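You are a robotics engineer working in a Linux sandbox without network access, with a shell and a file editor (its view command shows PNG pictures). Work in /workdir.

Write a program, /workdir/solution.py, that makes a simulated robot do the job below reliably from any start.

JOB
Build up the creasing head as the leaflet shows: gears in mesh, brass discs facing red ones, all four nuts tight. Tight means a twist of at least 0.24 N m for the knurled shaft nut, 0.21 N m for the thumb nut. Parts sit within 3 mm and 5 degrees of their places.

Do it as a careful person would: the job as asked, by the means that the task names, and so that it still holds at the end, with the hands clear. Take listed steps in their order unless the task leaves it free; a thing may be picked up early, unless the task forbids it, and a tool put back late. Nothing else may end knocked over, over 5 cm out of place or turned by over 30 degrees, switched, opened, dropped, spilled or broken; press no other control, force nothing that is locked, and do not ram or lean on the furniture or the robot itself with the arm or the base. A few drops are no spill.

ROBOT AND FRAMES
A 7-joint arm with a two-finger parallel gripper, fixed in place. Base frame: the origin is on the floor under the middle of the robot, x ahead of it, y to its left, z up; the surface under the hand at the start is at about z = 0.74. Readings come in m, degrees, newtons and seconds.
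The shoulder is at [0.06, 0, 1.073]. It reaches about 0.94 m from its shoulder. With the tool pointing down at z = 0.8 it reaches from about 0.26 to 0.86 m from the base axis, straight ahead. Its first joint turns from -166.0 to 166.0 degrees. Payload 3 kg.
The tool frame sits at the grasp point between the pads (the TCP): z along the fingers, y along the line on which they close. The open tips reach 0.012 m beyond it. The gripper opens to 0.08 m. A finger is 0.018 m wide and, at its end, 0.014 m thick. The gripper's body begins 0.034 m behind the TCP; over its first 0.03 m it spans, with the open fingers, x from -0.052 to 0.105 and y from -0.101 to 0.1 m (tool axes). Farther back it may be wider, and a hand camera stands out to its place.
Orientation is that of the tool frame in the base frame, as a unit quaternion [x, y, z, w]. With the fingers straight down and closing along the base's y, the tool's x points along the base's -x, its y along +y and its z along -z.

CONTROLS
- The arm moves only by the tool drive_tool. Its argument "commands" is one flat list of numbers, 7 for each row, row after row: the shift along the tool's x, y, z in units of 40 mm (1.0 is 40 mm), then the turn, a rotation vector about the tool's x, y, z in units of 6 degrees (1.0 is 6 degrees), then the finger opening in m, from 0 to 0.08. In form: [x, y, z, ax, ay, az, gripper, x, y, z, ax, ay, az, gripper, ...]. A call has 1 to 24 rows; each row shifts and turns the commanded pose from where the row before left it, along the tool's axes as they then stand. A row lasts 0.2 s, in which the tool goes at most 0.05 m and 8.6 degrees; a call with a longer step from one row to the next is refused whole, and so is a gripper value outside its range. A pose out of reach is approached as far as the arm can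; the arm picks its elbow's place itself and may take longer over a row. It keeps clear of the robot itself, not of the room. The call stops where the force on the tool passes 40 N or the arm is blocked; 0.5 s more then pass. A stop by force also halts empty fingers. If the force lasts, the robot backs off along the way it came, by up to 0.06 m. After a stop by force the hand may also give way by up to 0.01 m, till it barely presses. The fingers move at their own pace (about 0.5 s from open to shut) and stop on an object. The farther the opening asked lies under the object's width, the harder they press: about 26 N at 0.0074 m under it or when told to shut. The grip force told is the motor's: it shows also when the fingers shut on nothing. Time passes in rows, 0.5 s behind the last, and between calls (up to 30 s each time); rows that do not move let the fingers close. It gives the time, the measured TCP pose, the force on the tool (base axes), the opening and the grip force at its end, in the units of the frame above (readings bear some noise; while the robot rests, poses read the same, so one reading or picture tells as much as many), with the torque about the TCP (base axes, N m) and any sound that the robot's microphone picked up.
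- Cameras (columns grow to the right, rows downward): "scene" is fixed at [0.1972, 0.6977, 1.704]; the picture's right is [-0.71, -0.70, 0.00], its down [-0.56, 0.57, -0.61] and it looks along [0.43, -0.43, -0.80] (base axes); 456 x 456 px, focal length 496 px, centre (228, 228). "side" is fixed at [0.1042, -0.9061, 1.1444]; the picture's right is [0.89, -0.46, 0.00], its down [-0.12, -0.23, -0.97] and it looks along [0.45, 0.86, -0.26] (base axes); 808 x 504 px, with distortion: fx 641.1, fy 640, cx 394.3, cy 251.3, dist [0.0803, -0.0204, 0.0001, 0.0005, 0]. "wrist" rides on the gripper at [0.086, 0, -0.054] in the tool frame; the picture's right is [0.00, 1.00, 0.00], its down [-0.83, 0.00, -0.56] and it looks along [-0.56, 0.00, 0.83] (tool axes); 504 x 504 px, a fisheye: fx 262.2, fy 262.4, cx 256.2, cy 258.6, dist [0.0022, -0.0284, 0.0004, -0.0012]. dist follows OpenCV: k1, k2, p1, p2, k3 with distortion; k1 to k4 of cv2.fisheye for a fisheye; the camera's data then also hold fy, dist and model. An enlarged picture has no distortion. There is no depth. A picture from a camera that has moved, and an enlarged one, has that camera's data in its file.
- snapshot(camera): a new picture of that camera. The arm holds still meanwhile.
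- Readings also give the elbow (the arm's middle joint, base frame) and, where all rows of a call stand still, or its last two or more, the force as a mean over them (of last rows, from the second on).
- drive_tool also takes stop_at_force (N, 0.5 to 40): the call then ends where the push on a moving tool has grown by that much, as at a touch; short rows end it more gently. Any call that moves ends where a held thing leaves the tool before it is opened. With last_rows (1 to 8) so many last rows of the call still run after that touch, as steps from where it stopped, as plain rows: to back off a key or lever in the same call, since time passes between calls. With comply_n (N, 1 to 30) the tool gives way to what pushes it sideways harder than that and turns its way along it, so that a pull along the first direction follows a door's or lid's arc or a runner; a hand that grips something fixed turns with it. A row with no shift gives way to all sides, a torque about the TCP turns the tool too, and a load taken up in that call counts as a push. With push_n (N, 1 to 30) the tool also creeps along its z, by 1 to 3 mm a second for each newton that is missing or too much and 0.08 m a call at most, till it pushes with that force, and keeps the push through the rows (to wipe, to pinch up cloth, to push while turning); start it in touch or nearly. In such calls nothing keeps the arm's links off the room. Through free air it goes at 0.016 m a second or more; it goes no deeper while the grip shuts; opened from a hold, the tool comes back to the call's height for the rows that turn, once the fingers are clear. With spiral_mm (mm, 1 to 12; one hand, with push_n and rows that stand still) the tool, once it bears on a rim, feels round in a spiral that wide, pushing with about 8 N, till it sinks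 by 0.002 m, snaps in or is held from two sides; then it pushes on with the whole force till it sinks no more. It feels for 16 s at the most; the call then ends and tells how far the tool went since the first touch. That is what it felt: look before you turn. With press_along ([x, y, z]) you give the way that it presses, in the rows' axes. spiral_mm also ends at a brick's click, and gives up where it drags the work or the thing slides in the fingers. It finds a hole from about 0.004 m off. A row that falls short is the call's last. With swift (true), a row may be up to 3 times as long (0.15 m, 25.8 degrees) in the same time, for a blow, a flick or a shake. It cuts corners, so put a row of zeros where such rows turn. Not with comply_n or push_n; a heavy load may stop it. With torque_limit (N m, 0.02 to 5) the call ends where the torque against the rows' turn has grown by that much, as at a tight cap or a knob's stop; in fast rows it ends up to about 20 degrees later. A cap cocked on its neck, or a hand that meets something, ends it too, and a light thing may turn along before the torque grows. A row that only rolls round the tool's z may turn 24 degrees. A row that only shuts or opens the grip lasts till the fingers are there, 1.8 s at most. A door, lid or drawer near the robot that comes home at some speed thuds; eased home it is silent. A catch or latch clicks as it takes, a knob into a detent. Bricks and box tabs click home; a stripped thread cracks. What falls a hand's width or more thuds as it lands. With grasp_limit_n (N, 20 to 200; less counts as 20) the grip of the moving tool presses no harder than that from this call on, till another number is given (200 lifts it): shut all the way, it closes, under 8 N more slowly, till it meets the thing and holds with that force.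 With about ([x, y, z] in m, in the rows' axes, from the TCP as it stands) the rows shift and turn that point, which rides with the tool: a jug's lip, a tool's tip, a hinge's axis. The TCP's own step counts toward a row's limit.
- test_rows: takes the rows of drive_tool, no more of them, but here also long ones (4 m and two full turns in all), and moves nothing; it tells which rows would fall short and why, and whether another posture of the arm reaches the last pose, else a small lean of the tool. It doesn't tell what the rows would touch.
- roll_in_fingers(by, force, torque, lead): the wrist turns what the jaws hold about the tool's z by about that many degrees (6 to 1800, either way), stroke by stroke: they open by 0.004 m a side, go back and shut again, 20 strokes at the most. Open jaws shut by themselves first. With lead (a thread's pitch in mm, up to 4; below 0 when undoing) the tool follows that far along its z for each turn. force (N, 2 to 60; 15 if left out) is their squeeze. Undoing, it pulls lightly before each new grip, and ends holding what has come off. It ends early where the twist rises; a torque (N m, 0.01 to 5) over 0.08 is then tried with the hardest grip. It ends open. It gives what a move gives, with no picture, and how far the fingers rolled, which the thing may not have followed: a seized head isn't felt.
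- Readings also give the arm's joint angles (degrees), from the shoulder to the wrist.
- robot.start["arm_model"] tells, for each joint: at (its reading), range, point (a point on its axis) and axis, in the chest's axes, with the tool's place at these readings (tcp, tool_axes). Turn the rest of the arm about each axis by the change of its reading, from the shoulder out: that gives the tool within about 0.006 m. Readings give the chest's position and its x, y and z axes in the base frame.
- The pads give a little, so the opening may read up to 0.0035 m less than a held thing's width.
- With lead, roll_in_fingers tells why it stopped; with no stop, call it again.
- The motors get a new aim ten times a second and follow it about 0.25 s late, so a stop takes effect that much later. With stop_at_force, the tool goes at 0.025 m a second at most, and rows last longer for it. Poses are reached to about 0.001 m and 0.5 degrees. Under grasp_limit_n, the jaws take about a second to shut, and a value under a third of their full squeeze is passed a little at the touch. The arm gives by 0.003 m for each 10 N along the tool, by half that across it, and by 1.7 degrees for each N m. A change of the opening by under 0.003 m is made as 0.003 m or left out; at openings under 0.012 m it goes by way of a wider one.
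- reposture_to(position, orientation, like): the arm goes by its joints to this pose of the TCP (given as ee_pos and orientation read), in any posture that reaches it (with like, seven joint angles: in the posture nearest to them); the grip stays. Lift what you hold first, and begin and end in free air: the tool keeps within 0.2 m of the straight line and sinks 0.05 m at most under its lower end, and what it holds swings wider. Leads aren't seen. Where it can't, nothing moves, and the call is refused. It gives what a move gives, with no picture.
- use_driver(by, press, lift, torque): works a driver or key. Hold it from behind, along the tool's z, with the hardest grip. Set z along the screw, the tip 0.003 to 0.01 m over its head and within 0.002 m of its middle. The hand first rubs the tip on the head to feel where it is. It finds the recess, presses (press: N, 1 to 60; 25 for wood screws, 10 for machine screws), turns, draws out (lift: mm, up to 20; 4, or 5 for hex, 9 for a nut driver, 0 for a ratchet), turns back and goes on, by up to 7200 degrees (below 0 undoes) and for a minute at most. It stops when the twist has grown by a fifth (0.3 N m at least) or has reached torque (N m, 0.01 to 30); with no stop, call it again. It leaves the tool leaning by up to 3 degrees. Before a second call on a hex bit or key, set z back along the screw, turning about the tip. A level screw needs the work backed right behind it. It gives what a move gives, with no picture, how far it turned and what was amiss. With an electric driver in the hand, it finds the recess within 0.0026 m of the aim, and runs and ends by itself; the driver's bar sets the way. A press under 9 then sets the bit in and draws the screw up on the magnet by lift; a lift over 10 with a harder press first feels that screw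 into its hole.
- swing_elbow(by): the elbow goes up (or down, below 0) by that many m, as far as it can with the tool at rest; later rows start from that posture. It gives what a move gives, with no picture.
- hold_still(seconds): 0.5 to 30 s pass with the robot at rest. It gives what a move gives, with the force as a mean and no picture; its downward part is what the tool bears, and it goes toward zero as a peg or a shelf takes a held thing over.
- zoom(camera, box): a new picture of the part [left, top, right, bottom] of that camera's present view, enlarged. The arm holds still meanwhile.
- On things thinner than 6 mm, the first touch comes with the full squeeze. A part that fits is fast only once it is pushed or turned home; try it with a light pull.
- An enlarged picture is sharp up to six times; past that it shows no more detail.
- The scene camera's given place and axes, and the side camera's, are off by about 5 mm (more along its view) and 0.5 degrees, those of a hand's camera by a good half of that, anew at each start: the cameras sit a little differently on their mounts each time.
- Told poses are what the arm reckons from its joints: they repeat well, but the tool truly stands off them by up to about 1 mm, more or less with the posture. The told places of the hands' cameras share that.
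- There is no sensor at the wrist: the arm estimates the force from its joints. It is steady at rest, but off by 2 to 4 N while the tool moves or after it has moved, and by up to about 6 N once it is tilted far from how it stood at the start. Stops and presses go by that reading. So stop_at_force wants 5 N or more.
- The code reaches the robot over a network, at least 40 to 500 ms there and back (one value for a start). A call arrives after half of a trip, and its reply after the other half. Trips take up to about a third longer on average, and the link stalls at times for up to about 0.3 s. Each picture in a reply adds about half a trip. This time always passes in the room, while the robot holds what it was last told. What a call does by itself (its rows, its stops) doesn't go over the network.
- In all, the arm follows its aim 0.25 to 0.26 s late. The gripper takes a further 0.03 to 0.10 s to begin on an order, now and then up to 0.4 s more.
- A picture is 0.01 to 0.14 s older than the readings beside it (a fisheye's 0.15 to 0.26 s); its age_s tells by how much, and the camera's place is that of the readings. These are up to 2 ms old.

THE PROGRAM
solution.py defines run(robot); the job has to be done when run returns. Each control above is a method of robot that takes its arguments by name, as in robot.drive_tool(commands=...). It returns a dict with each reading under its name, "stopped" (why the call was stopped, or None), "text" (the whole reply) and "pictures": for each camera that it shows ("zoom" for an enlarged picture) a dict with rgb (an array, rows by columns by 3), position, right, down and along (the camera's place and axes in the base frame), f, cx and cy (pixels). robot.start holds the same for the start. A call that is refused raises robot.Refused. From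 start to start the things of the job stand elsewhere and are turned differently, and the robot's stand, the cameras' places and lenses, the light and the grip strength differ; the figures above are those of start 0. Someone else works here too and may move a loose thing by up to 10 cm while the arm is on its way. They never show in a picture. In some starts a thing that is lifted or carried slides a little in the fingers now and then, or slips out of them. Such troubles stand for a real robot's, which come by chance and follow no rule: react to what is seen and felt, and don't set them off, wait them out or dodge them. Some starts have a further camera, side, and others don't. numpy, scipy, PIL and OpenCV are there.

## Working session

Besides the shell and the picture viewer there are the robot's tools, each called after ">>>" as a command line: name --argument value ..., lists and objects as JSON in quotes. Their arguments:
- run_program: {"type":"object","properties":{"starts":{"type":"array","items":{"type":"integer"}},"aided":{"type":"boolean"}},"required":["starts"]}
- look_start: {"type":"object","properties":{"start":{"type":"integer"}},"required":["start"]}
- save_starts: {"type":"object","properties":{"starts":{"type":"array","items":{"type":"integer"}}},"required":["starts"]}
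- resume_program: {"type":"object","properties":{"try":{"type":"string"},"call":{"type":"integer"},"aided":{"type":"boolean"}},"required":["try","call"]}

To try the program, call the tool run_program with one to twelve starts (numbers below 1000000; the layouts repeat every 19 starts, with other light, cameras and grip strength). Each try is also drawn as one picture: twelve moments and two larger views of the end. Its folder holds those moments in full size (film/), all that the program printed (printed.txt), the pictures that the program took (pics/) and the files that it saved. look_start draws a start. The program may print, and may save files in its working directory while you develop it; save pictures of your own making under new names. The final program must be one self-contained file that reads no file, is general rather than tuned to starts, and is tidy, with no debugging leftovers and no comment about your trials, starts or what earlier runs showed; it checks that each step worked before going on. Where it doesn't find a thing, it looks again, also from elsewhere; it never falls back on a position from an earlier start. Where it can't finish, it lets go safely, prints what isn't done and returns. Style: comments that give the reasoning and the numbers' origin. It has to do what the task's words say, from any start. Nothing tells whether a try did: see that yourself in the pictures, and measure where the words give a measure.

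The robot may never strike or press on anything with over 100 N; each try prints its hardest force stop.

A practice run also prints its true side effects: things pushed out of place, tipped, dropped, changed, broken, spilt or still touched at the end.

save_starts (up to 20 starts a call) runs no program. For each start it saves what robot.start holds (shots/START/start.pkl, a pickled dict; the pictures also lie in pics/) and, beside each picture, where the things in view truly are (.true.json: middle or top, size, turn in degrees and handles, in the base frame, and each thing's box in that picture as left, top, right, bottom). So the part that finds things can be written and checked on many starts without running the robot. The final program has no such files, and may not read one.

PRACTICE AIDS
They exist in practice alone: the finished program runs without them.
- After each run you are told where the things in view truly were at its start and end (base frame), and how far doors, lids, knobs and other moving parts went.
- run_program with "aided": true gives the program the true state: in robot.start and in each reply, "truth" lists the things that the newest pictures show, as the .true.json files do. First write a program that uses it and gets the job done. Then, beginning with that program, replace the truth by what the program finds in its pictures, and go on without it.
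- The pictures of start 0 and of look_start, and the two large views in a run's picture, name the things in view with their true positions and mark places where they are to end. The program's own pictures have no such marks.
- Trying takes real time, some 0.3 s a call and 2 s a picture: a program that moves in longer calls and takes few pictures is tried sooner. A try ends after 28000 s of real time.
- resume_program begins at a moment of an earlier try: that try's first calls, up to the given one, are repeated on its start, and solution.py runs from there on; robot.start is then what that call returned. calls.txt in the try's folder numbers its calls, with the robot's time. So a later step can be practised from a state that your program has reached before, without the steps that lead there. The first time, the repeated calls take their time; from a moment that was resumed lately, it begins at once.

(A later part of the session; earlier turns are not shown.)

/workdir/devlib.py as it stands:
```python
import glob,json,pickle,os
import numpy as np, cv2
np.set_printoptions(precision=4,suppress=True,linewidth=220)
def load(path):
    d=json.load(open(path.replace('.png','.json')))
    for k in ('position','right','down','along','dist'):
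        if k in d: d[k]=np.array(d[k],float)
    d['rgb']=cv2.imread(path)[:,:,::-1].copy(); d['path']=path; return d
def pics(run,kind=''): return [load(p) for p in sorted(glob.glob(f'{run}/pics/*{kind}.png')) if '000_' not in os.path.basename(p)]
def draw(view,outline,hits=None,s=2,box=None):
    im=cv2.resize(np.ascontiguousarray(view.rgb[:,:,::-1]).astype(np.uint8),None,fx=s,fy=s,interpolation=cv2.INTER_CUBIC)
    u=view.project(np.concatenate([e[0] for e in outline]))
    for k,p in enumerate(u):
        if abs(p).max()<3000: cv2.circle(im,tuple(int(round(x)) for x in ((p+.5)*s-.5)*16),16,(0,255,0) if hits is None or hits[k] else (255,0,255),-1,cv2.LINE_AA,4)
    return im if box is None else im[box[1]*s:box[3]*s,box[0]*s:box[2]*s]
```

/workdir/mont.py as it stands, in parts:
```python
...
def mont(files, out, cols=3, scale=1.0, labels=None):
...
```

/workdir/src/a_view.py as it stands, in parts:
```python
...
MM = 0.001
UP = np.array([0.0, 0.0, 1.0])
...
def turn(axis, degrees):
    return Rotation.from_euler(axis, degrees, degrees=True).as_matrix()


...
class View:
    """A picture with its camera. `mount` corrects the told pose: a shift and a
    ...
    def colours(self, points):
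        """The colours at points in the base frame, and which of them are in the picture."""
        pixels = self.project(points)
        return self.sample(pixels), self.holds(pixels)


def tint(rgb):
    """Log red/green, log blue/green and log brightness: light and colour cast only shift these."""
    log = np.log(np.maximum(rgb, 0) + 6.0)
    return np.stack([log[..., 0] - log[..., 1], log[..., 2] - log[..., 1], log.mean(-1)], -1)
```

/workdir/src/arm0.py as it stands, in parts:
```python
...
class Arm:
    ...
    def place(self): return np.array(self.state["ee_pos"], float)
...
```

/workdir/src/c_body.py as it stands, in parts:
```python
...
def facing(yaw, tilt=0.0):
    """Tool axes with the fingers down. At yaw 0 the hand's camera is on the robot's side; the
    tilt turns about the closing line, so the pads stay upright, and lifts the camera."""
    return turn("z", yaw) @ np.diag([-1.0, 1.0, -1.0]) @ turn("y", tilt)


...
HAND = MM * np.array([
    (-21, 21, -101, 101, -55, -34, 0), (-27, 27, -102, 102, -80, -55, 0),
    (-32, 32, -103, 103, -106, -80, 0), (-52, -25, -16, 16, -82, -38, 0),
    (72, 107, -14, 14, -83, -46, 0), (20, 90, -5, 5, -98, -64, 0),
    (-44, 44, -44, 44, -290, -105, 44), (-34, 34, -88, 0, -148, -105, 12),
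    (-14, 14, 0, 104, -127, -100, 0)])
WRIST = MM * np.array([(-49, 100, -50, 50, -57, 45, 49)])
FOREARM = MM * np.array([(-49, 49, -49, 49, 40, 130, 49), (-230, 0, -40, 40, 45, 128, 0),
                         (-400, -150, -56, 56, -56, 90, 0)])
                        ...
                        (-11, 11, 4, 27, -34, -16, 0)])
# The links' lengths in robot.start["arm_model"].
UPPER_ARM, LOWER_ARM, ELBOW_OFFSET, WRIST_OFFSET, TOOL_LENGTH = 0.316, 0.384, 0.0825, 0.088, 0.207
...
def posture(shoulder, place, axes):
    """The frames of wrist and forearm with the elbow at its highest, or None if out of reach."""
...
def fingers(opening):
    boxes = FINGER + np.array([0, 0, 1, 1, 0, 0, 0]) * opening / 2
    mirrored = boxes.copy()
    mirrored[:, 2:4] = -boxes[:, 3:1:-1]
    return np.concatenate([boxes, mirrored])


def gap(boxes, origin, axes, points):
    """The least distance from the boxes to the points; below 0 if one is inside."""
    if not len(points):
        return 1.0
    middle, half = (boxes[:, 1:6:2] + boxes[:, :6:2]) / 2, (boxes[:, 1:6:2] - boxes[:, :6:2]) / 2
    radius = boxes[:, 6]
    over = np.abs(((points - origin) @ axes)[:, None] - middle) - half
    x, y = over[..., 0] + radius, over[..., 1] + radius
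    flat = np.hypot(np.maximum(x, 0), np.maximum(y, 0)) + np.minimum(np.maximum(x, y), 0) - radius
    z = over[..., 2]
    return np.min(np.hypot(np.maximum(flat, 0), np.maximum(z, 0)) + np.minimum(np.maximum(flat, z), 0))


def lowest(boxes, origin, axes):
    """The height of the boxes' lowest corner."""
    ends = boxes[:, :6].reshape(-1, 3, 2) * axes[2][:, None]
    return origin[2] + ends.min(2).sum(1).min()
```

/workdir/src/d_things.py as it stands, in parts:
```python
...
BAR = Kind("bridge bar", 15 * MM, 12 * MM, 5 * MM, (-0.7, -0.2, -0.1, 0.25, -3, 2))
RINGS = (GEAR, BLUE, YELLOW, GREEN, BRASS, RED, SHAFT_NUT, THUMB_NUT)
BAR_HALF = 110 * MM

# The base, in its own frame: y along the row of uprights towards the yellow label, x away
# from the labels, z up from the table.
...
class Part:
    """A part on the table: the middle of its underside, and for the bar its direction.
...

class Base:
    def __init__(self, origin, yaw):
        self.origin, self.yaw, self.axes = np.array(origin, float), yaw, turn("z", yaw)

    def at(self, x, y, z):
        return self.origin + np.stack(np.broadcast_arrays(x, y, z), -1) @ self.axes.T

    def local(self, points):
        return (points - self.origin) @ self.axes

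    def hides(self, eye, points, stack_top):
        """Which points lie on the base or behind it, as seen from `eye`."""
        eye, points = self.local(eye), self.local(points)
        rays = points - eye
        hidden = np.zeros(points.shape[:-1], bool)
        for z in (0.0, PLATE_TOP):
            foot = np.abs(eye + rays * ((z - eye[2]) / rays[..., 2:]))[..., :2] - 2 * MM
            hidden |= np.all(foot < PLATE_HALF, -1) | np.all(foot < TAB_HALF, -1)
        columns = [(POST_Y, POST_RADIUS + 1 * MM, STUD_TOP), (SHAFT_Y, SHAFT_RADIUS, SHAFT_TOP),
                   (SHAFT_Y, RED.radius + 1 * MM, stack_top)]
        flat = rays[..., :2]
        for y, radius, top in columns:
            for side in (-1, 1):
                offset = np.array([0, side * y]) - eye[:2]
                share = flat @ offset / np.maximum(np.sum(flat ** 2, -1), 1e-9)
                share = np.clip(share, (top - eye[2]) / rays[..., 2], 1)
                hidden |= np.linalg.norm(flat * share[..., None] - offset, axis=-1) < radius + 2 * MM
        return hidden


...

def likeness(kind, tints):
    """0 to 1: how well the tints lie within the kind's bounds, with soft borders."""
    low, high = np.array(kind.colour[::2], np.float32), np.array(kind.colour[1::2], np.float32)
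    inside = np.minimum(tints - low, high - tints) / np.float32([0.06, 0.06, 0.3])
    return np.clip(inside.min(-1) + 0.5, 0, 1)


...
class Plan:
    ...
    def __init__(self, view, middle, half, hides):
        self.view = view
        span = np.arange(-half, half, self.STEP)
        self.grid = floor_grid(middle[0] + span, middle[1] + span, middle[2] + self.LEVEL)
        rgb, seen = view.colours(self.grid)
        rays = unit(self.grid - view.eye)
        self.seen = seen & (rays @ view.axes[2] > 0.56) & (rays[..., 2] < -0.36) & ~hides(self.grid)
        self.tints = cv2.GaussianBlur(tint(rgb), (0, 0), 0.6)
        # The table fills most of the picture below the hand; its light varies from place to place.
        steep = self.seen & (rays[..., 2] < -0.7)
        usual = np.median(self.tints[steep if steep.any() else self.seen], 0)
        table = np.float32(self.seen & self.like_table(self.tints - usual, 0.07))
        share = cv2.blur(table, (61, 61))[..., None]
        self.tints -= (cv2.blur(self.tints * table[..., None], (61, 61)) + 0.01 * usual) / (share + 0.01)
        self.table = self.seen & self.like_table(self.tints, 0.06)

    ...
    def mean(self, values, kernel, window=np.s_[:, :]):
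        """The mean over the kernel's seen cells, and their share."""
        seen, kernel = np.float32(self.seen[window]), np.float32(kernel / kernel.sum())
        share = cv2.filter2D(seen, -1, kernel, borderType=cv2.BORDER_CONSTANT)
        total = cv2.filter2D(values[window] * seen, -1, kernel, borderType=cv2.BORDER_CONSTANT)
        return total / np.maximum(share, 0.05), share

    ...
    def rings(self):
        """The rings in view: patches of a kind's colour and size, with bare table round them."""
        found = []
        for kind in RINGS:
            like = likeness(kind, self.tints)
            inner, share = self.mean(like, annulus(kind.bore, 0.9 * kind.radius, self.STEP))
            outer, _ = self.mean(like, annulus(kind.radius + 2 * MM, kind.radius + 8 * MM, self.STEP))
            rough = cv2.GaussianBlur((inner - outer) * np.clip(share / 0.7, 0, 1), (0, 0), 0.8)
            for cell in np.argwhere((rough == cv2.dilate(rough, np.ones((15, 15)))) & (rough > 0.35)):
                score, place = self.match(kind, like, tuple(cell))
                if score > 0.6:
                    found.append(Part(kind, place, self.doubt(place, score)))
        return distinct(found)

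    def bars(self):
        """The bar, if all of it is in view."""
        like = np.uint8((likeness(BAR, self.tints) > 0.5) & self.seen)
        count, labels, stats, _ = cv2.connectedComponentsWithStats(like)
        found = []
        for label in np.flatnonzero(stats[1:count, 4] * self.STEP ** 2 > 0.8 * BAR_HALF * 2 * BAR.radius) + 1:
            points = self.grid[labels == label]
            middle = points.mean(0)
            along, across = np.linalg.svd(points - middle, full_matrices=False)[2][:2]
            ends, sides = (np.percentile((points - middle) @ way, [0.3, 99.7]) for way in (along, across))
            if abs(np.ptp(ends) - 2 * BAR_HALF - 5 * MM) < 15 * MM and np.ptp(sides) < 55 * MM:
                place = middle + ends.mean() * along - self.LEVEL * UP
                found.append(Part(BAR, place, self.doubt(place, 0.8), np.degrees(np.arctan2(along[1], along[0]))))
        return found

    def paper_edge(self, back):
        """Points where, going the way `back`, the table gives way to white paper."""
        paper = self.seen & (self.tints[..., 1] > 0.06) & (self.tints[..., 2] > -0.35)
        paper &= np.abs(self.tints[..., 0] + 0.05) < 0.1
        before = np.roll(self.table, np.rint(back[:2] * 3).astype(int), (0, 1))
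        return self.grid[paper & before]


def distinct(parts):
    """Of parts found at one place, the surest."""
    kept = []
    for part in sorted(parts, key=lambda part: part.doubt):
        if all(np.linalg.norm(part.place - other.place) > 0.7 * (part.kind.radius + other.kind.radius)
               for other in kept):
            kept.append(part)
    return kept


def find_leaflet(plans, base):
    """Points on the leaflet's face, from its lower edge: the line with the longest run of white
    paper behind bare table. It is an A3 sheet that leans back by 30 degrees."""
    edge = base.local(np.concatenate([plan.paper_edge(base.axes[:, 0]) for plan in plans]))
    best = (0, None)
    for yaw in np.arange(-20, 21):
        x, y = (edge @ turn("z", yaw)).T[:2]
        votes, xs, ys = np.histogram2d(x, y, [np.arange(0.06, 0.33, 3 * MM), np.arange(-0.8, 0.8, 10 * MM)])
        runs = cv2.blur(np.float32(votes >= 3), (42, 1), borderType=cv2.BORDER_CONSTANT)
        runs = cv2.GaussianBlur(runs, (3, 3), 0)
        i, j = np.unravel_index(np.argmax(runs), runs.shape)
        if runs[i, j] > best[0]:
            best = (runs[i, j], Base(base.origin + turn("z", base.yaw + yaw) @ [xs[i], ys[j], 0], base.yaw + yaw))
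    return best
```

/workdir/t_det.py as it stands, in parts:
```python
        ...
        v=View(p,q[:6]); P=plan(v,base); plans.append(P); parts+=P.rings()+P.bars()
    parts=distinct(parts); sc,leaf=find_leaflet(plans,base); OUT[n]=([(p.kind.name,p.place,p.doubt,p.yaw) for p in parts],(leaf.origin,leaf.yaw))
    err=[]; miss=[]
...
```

View /workdir/v/a.png

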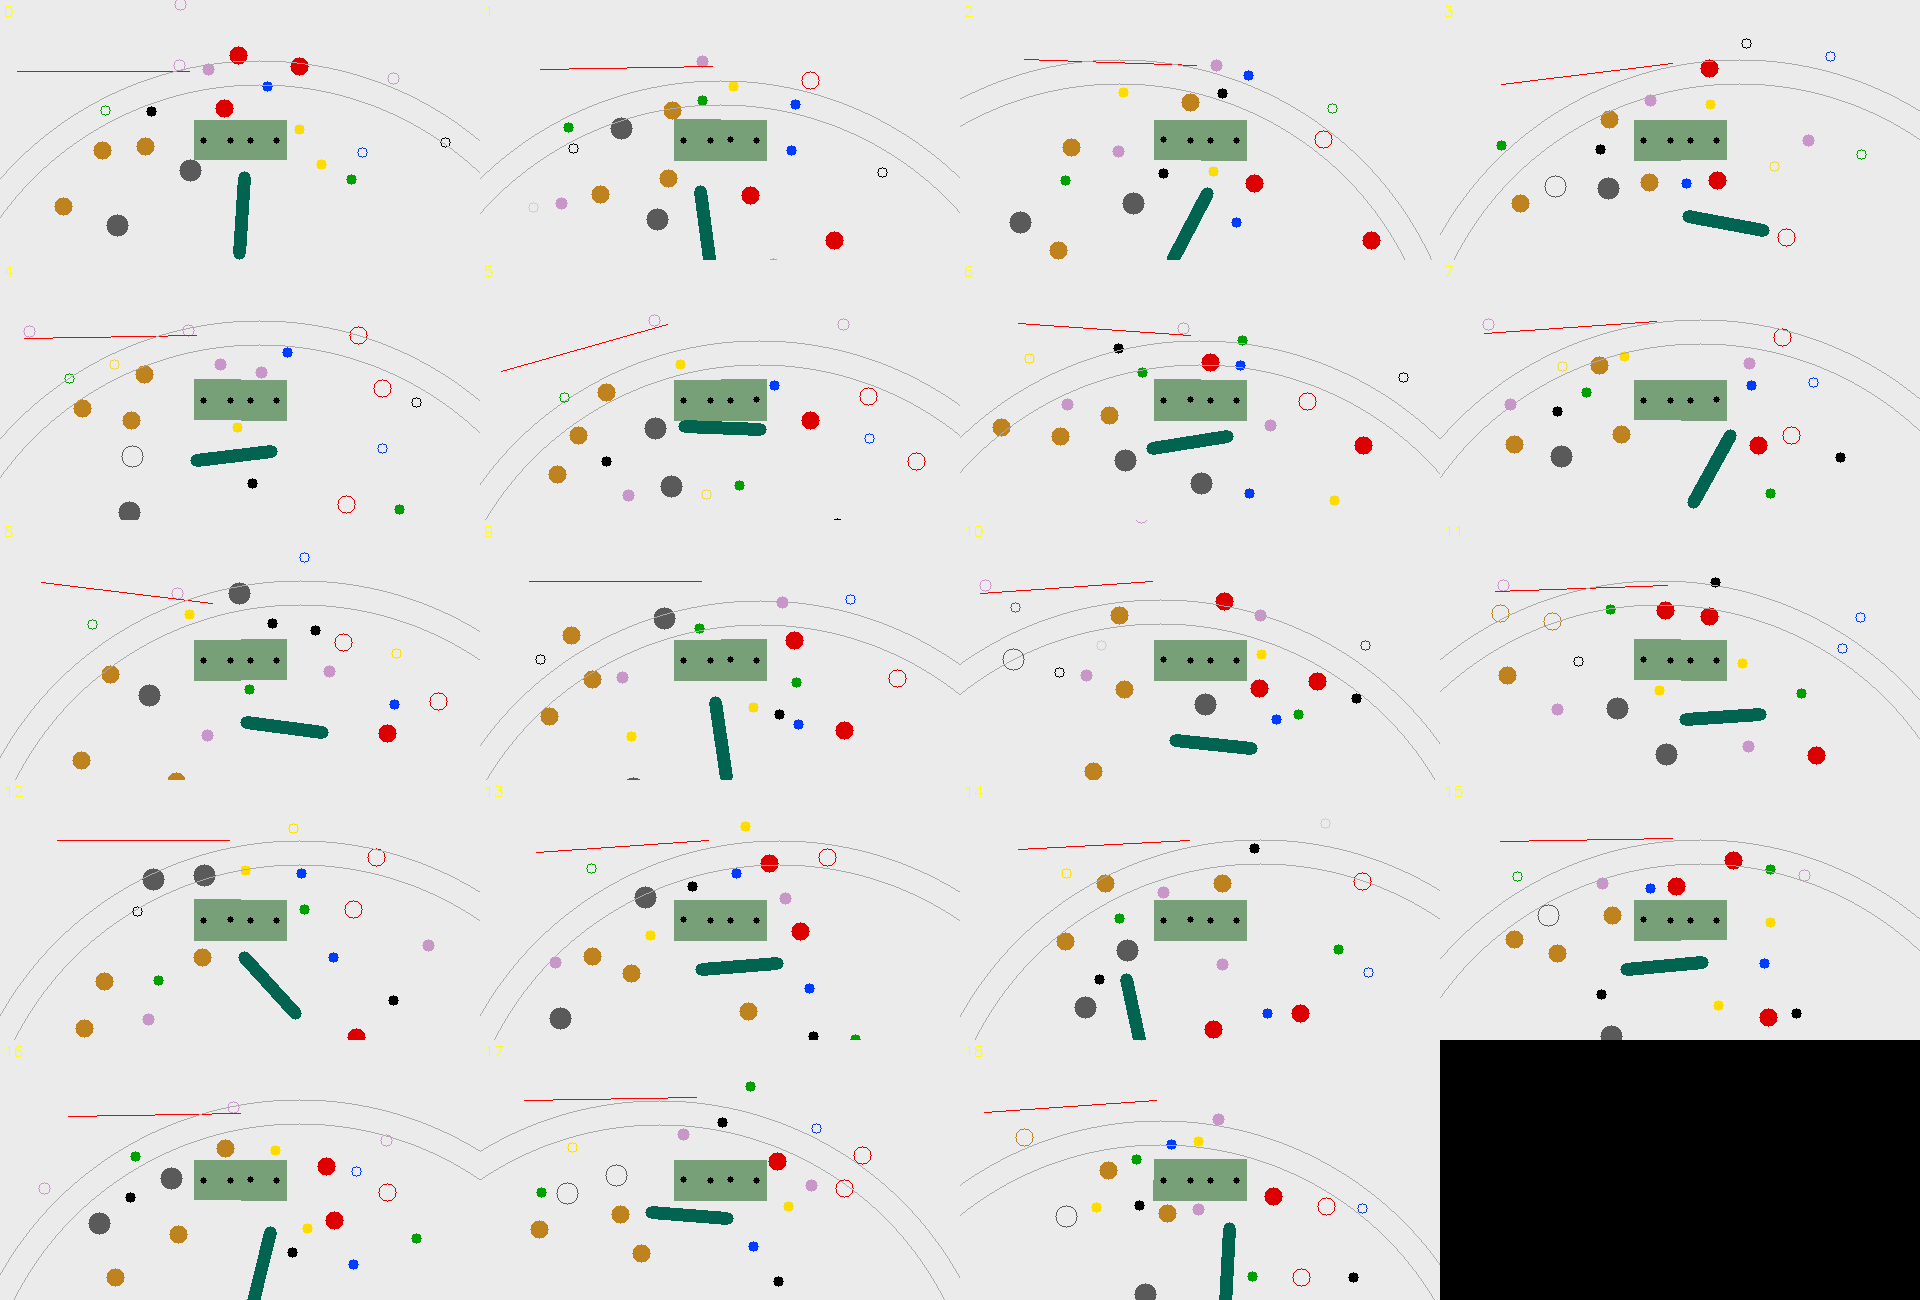

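```bash
cd /workdir && cat > t_leaf2.py <<'E'
from devlib import *; from mont import mont
for f in ('a_view','b_edges','c_body','d_things'): exec(open(f'src/{f}.py').read())
import sys
cal=pickle.load(open('cal.pkl','rb')); PP=pickle.load(open('parts.pkl','rb'))
ims=[]
for n in map(int,sys.argv[1:]):
    q=cal[n]; L=Base(*PP[n][1]); P=pics(f'surv/{n}','wrist')
    s=np.linspace(0,1,30); H=.31; W=.215
    pts=np.concatenate([L.at(H*.5*s,W+0*s,H*.866*s),L.at(H*.5*s,-W+0*s,H*.866*s),L.at(0,W*(2*s-1),0),L.at(H*.5,W*(2*s-1),H*.866)])
    for k in (0,1,2):
        v=View(P[k],q[:6]); ims.append(draw(v,[(pts,)],None,1))
mont(ims,'v/a.png',3,1.0)
E
python t_leaf2.py 5 8 0; cat surv/5/calls.txt | cut -c1-150 | head -30
```

```text
1 2.2 s drive_tool
2 2.7 s snapshot
3 4.8 s drive_tool
4 5.3 s snapshot
5 7.2 s drive_tool
6 7.7 s snapshot
7 10.7 s drive_tool
8 11.2 s snapshot
9 14.2 s drive_tool
10 14.7 s snapshot
11 15.1 s zoom
12 18.0 s drive_tool
13 18.6 s snapshot
14 21.5 s drive_tool
15 22.1 s snapshot
16 22.4 s zoom
```

View /workdir/v/a.png

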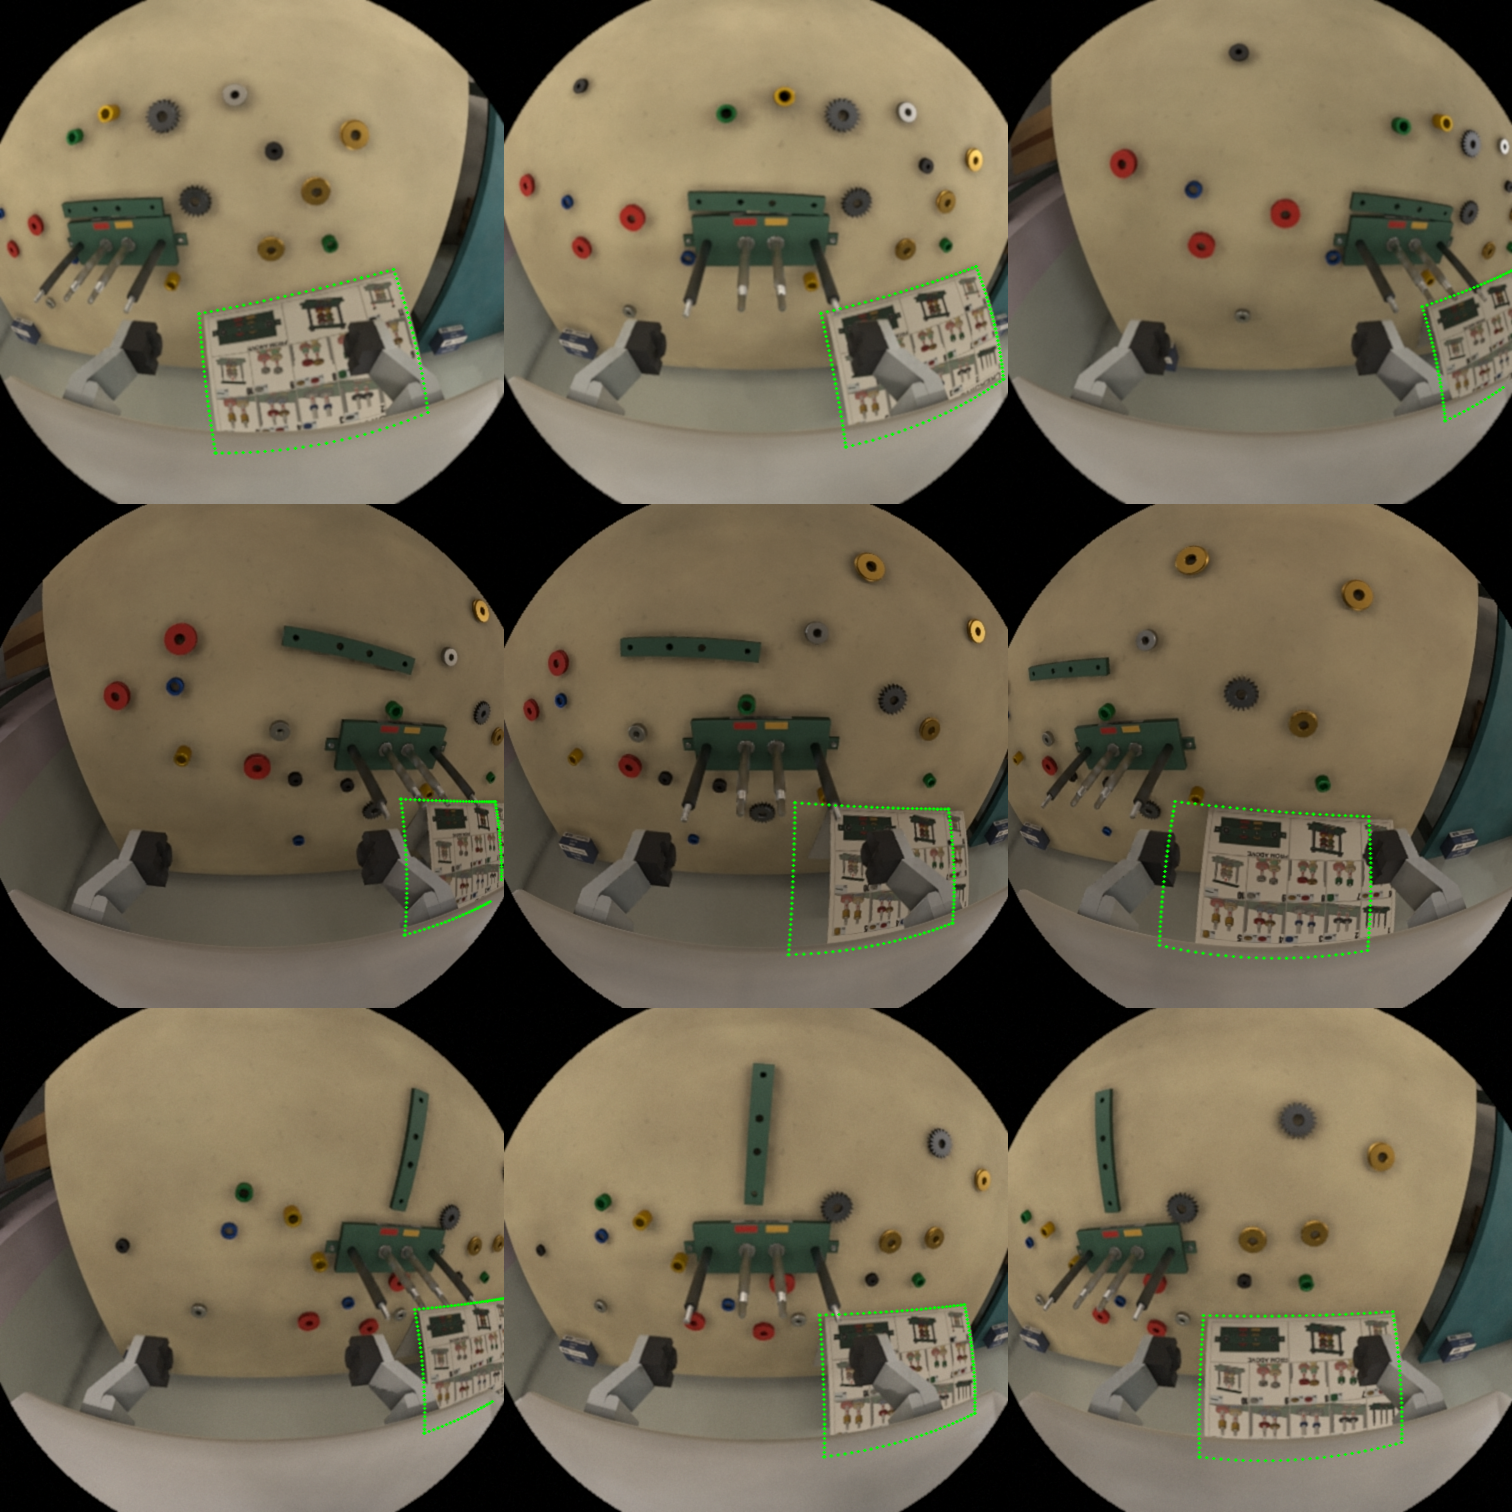

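```bash
cd /workdir && cat > t_leaf3.py <<'E'
from t_det import *
PP=pickle.load(open('parts.pkl','rb'))
for n in range(19):
    q=cal[n]; L=Base(*PP[n][1]); base=Base([*q[6:8],q[8]-PLATE_TOP],q[9]); row=[]
    for p in pics(f'surv/{n}','wrist')[:3]:
        v=View(p,q[:6])
        if base.local(v.eye)[1]<0.1: continue
        y=np.linspace(-.12,.15,30)
        a=np.median(tint(v.colours(L.at(0.003,y,0.005))[0]),0); t=np.median(tint(v.colours(L.at(-0.04,y,0.0))[0]),0)
        b=np.percentile(tint(v.colours(L.at(np.linspace(.0,.05,12)[:,None],y,np.linspace(0,.0866,12)[:,None]))[0]).reshape(-1,3),80,0)
        print(n,(a-t).round(2),(b-t).round(2),end=' | ' if n%2==0 else '\n')
E
python t_leaf3.py
```

```text
0 [-0.03  0.12  0.04] [-0.03  0.15  0.23] | 1 [-0.03  0.13 -0.03] [-0.02  0.15  0.2 ]
2 [-0.03  0.12  0.08] [-0.03  0.14  0.28] | 3 [-0.03  0.1  -0.12] [-0.03  0.13  0.14]
4 [-0.03  0.11 -0.04] [-0.03  0.16  0.32] | 5 [-0.02  0.09 -0.1 ] [-0.02  0.12  0.12]
6 [-0.03  0.12  0.06] [-0.02  0.13  0.25] | 7 [-0.02  0.1  -0.02] [-0.02  0.13  0.22]
8 [-0.02  0.1  -0.01] [-0.02  0.13  0.25] | 9 [-0.03  0.11  0.01] [-0.03  0.13  0.22]
10 [-0.02  0.11 -0.12] [-0.03  0.16  0.2 ] | 11 [-0.02  0.11 -0.07] [-0.02  0.15  0.23]
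12 [-0.03  0.13  0.07] [-0.03  0.14  0.3 ] | 13 [-0.01  0.12 -0.03] [-0.    0.14  0.22]
14 [-0.03  0.12 -0.02] [-0.02  0.14  0.22] | 15 [-0.02  0.11  0.02] [-0.02  0.15  0.26]
16 [-0.03  0.11 -0.03] [-0.03  0.14  0.19] | 17 [-0.05  0.13  0.11] [-0.04  0.15  0.25]
18 [-0.04  0.12 -0.03] [-0.04  0.15  0.24] | 
```

```bash
cd /workdir && python - <<'E'
import re
s=open('src/d_things.py').read()
s=s[:s.index('\n    def paper_edge')]+s[s.index('\n\ndef distinct'):s.index('def find_leaflet')]
s=s.replace('''        usual = np.median(self.tints[steep if steep.any() else self.seen], 0)
''','''        self.usual = usual = np.median(self.tints[steep if steep.any() else self.seen], 0)
''')
s+='''def on_leaflet(along, up):
    """Points on the leaflet's face, in its own frame: an A3 sheet that leans back by 30 degrees."""
    along, up = np.broadcast_arrays(along, up)
    return np.stack([up * np.sin(LEAFLET_LEAN), along, up * np.cos(LEAFLET_LEAN)], -1).reshape(-1, 3)


def find_leaflet(plans, base):
    """The leaflet's frame, or None: where white paper lies just inside its edges and not outside."""
    def border(inset):
        half, low = LEAFLET_HALF - inset, np.linspace(0.02, 0.18, 7)
        return np.concatenate([on_leaflet(np.linspace(-half, half, 14), inset),
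                               on_leaflet(-half, low), on_leaflet(half, low)])

    strips = np.concatenate([border(inset * MM) for inset in (4, 12, -4, -12)])
    best, score = np.array([0.2, 0.0, 0.0]), 0.0
    for span, step in (((0.12, 0.51, 24), (0.012, 0.015, 4)), ((0.012, 0.021, 4), (0.003, 0.003, 1))):
        tries = np.stack(np.meshgrid(*[np.arange(-s, s + d / 2, d) for s, d in zip(span, step)]), -1)
        tries = tries.reshape(-1, 3) + best
        points = base.at(*tries.T[:2], 0)[:, None] + strips @ turn("z", base.yaw + tries[:, 2:]).swapaxes(1, 2)
        white, count = np.zeros(points.shape[:2]), np.zeros(points.shape[:2])
        for plan in plans:
            rgb, seen = plan.view.colours(points)
            white += seen * likeness(PAPER, tint(rgb) - plan.usual)
            count += seen
        inside, outside = np.split(white / np.maximum(count, 1), 2, 1)
        scores = inside.mean(1) - outside.mean(1)
        best, score = tries[np.argmax(scores)], scores.max()
    return Frame(base.at(*best[:2], 0), base.yaw + best[2]) if score > 0.3 else None
'''
s=s.replace('''def likeness(kind, tints):
    """0 to 1: how well the tints lie within the kind's bounds, with soft borders."""
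    low, high = np.array(kind.colour[::2], np.float32), np.array(kind.colour[1::2], np.float32)''','''def likeness(colour, tints):
    """0 to 1: how well the tints lie within the colour's bounds, with soft borders."""
    low, high = np.array(colour[::2], np.float32), np.array(colour[1::2], np.float32)''')
s=s.replace('likeness(kind, self','likeness(kind.colour, self').replace('likeness(BAR, self','likeness(BAR.colour, self')
s=s.replace('''BAR_HALF = 110 * MM
''','''BAR_HALF = 110 * MM
PAPER, LEAFLET_HALF, LEAFLET_HEIGHT, LEAFLET_LEAN = (-0.12, 0.06, 0.06, 0.3, -0.05, 1.0), 0.215, 0.31, np.radians(30)
''')
s=s.replace('''class Base:
    def __init__''','''class Frame:
    """A place on the table and a direction."""

    def __init__''').replace('''    def hides(self, eye, points, stack_top):''','''
class Base(Frame):
    def hides(self, eye, points, stack_top):''')
open('src/d_things.py','w').write(s)
t=open('t_det.py').read()
t=t.replace('sc,leaf=find_leaflet(plans,base)','t1=time.time(); leaf=find_leaflet(plans[:3],base); sc=time.time()-t1')
open('t_det.py','w').write(t)
E
python t_det.py $(seq 0 18) | sed 's/.*leaf/leaf/' | paste - - - && python t_leaf2.py 8 1 18
```

```text
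leaf 1.82 [0.176 0.351] 0	leaf 1.65 [0.185 0.24 ] 1	leaf 1.71 [0.2   0.231] -2
leaf 1.65 [0.173 0.237] 7	leaf 1.72 [0.164 0.327] 1	leaf 1.60 [0.134 0.354] 15
leaf 1.55 [0.182 0.246] -4	leaf 1.53 [0.191 0.282] 5	leaf 1.66 [0.182 0.357] -8
leaf 1.53 [0.2   0.267] 1	leaf 1.55 [0.188 0.342] 3	leaf 1.57 [0.185 0.258] 2
leaf 1.52 [0.206 0.246] 1	leaf 1.64 [0.191 0.252] 3	leaf 1.66 [0.197 0.246] 3
leaf 1.55 [0.209 0.231] 2	leaf 2.12 [0.167 0.219] 1	leaf 1.69 [0.209 0.285] 1
leaf 2.14 [0.194 0.333] 5		
```

View /workdir/v/a.png

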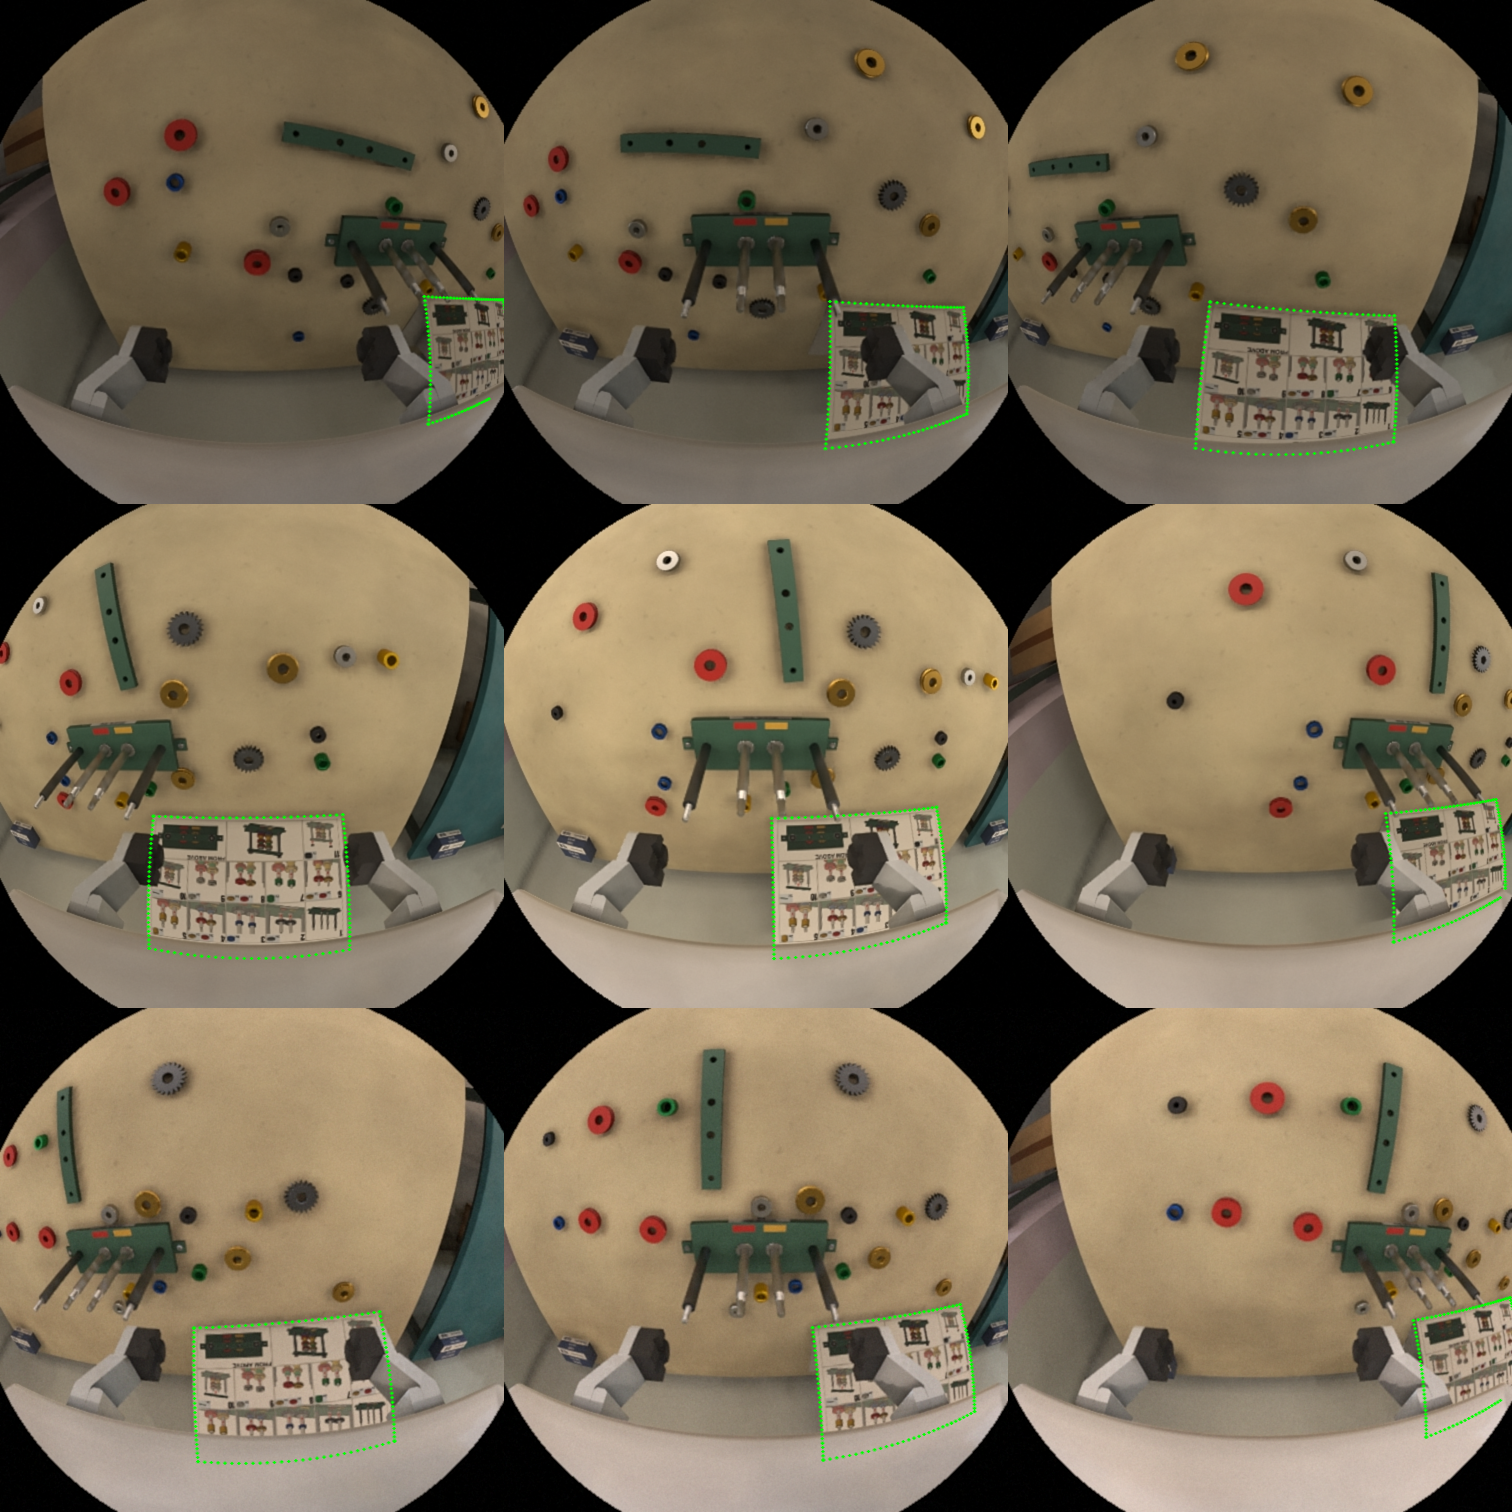

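```bash
cd /workdir && cat > src/e_bench.py <<'E'


# ---------------------------------------------------------------- room for the hand
def column(foot, radius, low, high):
    """Points on an upright cylinder, under 7 mm apart round it and 12 mm apart along it."""
    angles = np.linspace(0, 2 * np.pi, int(radius / MM) + 2, endpoint=False)
    rim = foot + radius * np.stack([np.cos(angles), np.sin(angles), 0 * angles], 1)
    return (rim + np.arange(high, low, -12 * MM)[:, None, None] * UP).reshape(-1, 3)


def slab(frame, half, top):
    """Points on the upper edges of a block."""
    x, y = (np.linspace(-h, h, int(h / (3 * MM)) + 2) for h in half)
    return np.concatenate([frame.at(x, side * half[1], top) for side in (-1, 1)]
                          + [frame.at(side * half[0], y, top) for side in (-1, 1)])


@dataclass
class Grasp:
    """Where the TCP goes, how the hand stands, and the room that is left round the robot."""
    place: np.ndarray
    yaw: float
    tilt: float
    opening: float
    room: float = 0.0

    @property
    def axes(self):
        return facing(self.yaw, self.tilt)


def tips_down(spot, yaw, tilt, opening):
    """The pose with the pads' ends round `spot` and their lowest corner just off the table."""
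    z = facing(yaw, tilt)[:, 2]
    height = -z[2] * TIP_LENGTH + np.hypot(*z[:2]) * 9 * MM + 0.4 * MM
    return Grasp(spot - 6 * MM * z * [1, 1, 0] + height * UP, yaw, tilt, opening)


class Bench:
    """What is known of the table: the base, how far it is built up, the leaflet, the parts."""

    def __init__(self, base, shoulder):
        self.base, self.shoulder = base, shoulder
        self.leaflet = None
        self.parts = []
        self.stack = {-1: WASHER_TOP, 1: WASHER_TOP}
        self.bridged = False

    def obstacles(self, parts=None):
        """Points on all that stands on the table. Each thing is taken as solid from its top
        down, so a pose that is free can also be reached from straight above."""
        base = self.base
        points = [slab(base, PLATE_HALF, PLATE_TOP), slab(base, TAB_HALF, TAB_TOP)]
        for side in (-1, 1):
            shaft, post = base.at(0, side * SHAFT_Y, 0), base.at(0, side * POST_Y, 0)
            points += [column(shaft, SHAFT_RADIUS, PLATE_TOP, SHAFT_TOP),
                       column(shaft, RED.radius, PLATE_TOP, self.stack[side]),
                       column(post, POST_RADIUS, PLATE_TOP, POST_TOP), column(post, STUD_RADIUS, POST_TOP, STUD_TOP)]
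            if self.stack[side] > WASHER_TOP:
                points.append(column(shaft, GEAR.radius, WASHER_TOP, WASHER_TOP + GEAR.height))
            if self.bridged:
                points.append(column(post, THUMB_NUT.radius, POST_TOP, STUD_TOP))
        if self.bridged:
            points += [slab(base, (BAR.radius, BAR_HALF), top) for top in np.arange(POST_TOP + BAR.height, 0, -0.02)]
        if self.leaflet:
            face = on_leaflet(np.linspace(-1, 1, 31)[:, None] * LEAFLET_HALF, np.linspace(0, LEAFLET_HEIGHT, 22))
            points.append(self.leaflet.at(*face.T))
        for part in self.parts if parts is None else parts:
            if part.kind is BAR:
                points.append(slab(Frame(part.place, part.yaw), (BAR_HALF, BAR.radius), BAR.height))
            else:
                points.append(column(part.place, part.kind.radius, 5 * MM, part.kind.height))
        return np.concatenate(points)

    def room(self, place, axes, opening, points):
        """The least gap between the robot and the points or the table. The farther a link is
        from the TCP, the less sure its place, so the more is taken off."""
        links = posture(self.shoulder, place, axes)
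        if links is None:
            return -1.0
        room = lowest(HAND, place, axes) - self.base.origin[2] - 5 * MM
        for boxes, frame, unsure in ((fingers(opening), (place, axes), 0), (HAND, (place, axes), 2 * MM),
                                     (WRIST, links[0], 5 * MM), (FOREARM, links[1], 8 * MM)):
            room = min(room, gap(boxes, *frame, points) - unsure)
            if room < 0:
                break
        return room

    def yaws(self, place, step=7.5):
        """The yaws that the last joint allows there: its range is -209..119 degrees, less a margin."""
        bearing = np.degrees(np.arctan2(place[1], place[0] - self.shoulder[0]))
        first = np.ceil((bearing - 105 - self.base.yaw) / step) * step + self.base.yaw
        return np.arange(first, bearing + 195, step)

    def best(self, grasps, points, enough=6 * MM):
        """The first of the grasps with room enough, else the roomiest if the hand fits at all."""
        best = None
        for grasp in grasps:
            grasp.room = self.room(grasp.place, grasp.axes, grasp.opening, points)
            if grasp.room > (best.room + 0.5 * MM if best else 1.5 * MM):
                best = grasp
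            if grasp.room >= enough:
                break
        return best
E
python - <<'E'
s=open('/workdir/src/c_body.py').read()
s=s.replace('''# The links' lengths''','''TIP_LENGTH = 13.3 * MM     # shut fingers touch the table with the TCP this far above it
# The links' lengths''')
s=s.replace('''    if not len(points):
        return 1.0
    middle, half = (boxes[:, 1:6:2] + boxes[:, :6:2]) / 2, (boxes[:, 1:6:2] - boxes[:, :6:2]) / 2
    radius = boxes[:, 6]
    over = np.abs(((points - origin) @ axes)[:, None] - middle) - half
''','''    low, high, radius, far = boxes[:, :6:2], boxes[:, 1:6:2], boxes[:, 6], 0.03
    points = (points - origin) @ axes
    points = points[np.all((points > low.min(0) - far) & (points < high.max(0) + far), 1)]
    if not len(points):
        return far
    over = np.abs(points[:, None] - (high + low) / 2) - (high - low) / 2
''')
open('/workdir/src/c_body.py','w').write(s)
E
cat > t_feas.py <<'E'
from devlib import *
for f in ('a_view','b_edges','c_body','d_things','e_bench'): exec(open(f'src/{f}.py').read())
import sys
cal=pickle.load(open('cal.pkl','rb')); PP=pickle.load(open('parts.pkl','rb')); K={k.name:k for k in RINGS+(BAR,)}
def bench(n):
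    q=cal[n]; base=Base([*q[6:8],0.74],q[9]); b=Bench(base,np.array([.06,0,1.073])); b.leaflet=Frame([*PP[n][1][0][:2],0.74],PP[n][1][1])
    b.parts=[Part(K[nm],np.array([*p[:2],0.74]),d,y) for nm,p,d,y in PP[n][0]]
    def onleaf(p):
        l=b.leaflet.local(p.place); return l[0]>-0.015 and abs(l[1])<0.23
    b.parts=[p for p in b.parts if not onleaf(p)]
    return b
if __name__=='__main__':
  for n in range(19):
    b=bench(n); out=[]; t0=time.time()
    for p in b.parts:
        if p.kind is BAR: continue
        res=[]
        for top in (WASHER_TOP,0.148):
            b.stack={-1:top,1:top}; b.bridged=top>0.1 and p.kind is THUMB_NUT
            pts=b.obstacles(); D=2*p.kind.radius
            g=b.best((tips_down(p.place,y,t*s,D+o) for t in (0,8,16,24,32,40) for s in ((1,-1) if t else (1,)) for y in b.yaws(p.place) for o in (0.014,0.008)),pts,0.0035)
            res.append(g)
        if any(g is None or abs(g.tilt)>16 or g.room<0.0035 for g in res):
            out.append(f"{p.kind.name.split()[-2]}{(b.base.local(p.place)[:2]*1000).round().astype(int).tolist()} "+'/'.join('NONE' if g is None else f'{g.yaw-b.base.yaw:.0f},{g.tilt},{g.room*1000:.0f}' for g in res))
        p.t=res[1] is None or res[1].tilt!=0
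    print(n,f'{time.time()-t0:.0f}s tilted',sum(getattr(p,'t',0) for p in b.parts),'; '.join(out))
E
python t_feas.py
```

```text
0 2s tilted 5 yellow[26, -149] 98,-16,3/98,-16,3
1 3s tilted 7 green[99, 45] -52,16,6/53,16,3; yellow[133, -33] NONE/NONE
2 2s tilted 10 shaft[186, -42] NONE/NONE; blue[160, -122] NONE/NONE; green[80, -332] 120,40,7/120,40,7
3 2s tilted 7 
4 2s tilted 10 
5 2s tilted 8 yellow[88, 98] -52,16,2/NONE; blue[36, -136] NONE/NONE; shaft[188, -310] 142,32,7/142,32,7
6 2s tilted 9 green[148, -105] -112,24,7/-112,24,7; yellow[104, 425] 188,32,7/188,32,7; thumb[55, -508] 128,32,7/128,32,7
7 1s tilted 4 
8 2s tilted 9 green[-74, -23] -22,0,3/0,-16,7; green[88, 370] 188,32,7/188,32,7; blue[257, -162] 15,-24,4/15,-24,4
9 2s tilted 8 green[79, 50] 150,-16,6/NONE; drive[104, 139] 112,24,2/112,24,2; brass[62, 371] 188,24,7/188,24,7; thumb[2, 449] 195,24,7/195,24,7
10 2s tilted 6 shaft[111, -152] -120,24,7/-120,24,7; red[145, -62] NONE/NONE; green[132, 461] 202,24,7/202,24,7; blue[37, -413] 128,24,7/128,24,7
11 1s tilted 9 blue[107, -452] 120,32,7/120,32,7
12 1s tilted 5 
13 2s tilted 10 green[129, 320] 188,32,7/188,32,7
14 1s tilted 6 yellow[115, 333] 188,32,7/188,32,7; yellow[241, -314] 150,24,7/150,24,7
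15 2s tilted 10 blue[78, 75] -38,16,3/158,-16,5; green[110, 407] 172,24,7/172,24,7
16 2s tilted 8 brass[78, 36] -15,16,7/NONE; shaft[-21, 488] 218,24,7/218,24,7
17 2s tilted 8 green[233, -75] NONE/NONE
18 3s tilted 8 shaft[-74, 4] -15,0,5/-22,-8,3; shaft[150, -47] NONE/NONE; blue[89, 70] 53,16,5/53,16,3; yellow[97, 3] NONE/NONE
```

```bash
cd /workdir && cat > t_feas2.py <<'E'
from t_feas import *
def rooms(b,g,pts):
    links=posture(b.shoulder,g.place,g.axes)
    if links is None: return np.full(5,-1.0)
    return np.array([lowest(HAND,g.place,g.axes)-.74,gap(fingers(g.opening),g.place,g.axes,pts),gap(HAND,g.place,g.axes,pts),gap(WRIST,*links[0],pts),gap(FOREARM,*links[1],pts)])
for n,xy in ((1,(133,-33)),(2,(186,-42)),(2,(160,-122)),(5,(88,98)),(5,(36,-136)),(9,(79,50)),(9,(104,139)),(10,(145,-62)),(16,(78,36)),(17,(233,-75)),(18,(150,-47)),(18,(97,3))):
    b=bench(n); p=min(b.parts,key=lambda p:np.hypot(*(b.base.local(p.place)[:2]*1000-xy))); pts=b.obstacles(); D=2*p.kind.radius
    G=[tips_down(p.place,y,t,D+o) for t in range(-28,49,4) for y in b.yaws(p.place,5) for o in (0.012,0.007)]
    R=np.array([rooms(b,g,pts) for g in G]); S=(R-[.005,-.002,.002,.005,.008]).min(1)
    k=np.argmax(S); print(n,p.kind.name,xy,f'r={np.hypot(*p.place[:2]):.3f}',f'yaw {G[k].yaw-b.base.yaw:.0f} tilt {G[k].tilt} o {(G[k].opening-D)*1000:.0f}',(R[k]*1000).round(0))
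E
python t_feas2.py
```

```text
1 long yellow spacer (133, -33) r=0.844 yaw 50 tilt 4 o 12 [47.  6. 19. 18. 11.]
2 shaft nut (186, -42) r=0.880 yaw 20 tilt -12 o 12 [38.  6. 29.  8. 36.]
2 short blue spacer (160, -122) r=0.881 yaw 115 tilt 16 o 12 [38.  6. 24. -6. -3.]
5 long yellow spacer (88, 98) r=0.823 yaw 130 tilt -16 o 12 [30.  6.  4.  9. 13.]
5 short blue spacer (36, -136) r=0.748 yaw 125 tilt -20 o 12 [23.  1. 15. 25. 17.]
9 medium green spacer (79, 50) r=0.804 yaw 150 tilt -16 o 12 [30.  6. 15. 17. 21.]
9 drive gear (104, 139) r=0.848 yaw 115 tilt 36 o 12 [ 17.   6.   7.  35. 104.]
10 red disc (145, -62) r=0.870 yaw 140 tilt 8 o 12 [45.  6. 32. -4. -2.]
16 brass disc (78, 36) r=0.761 yaw -20 tilt 24 o 12 [ 30.   6.  12.  49. 101.]
17 medium green spacer (233, -75) r=0.922 yaw 5 tilt -28 o 12 [ 7.  6. 26.  7. 11.]
18 shaft nut (150, -47) r=0.872 yaw 35 tilt -28 o 12 [  7.   6.  -5. -30.   2.]
18 long yellow spacer (97, 3) r=0.813 yaw 155 tilt -4 o 12 [47.  6. 19.  3.  6.]
```

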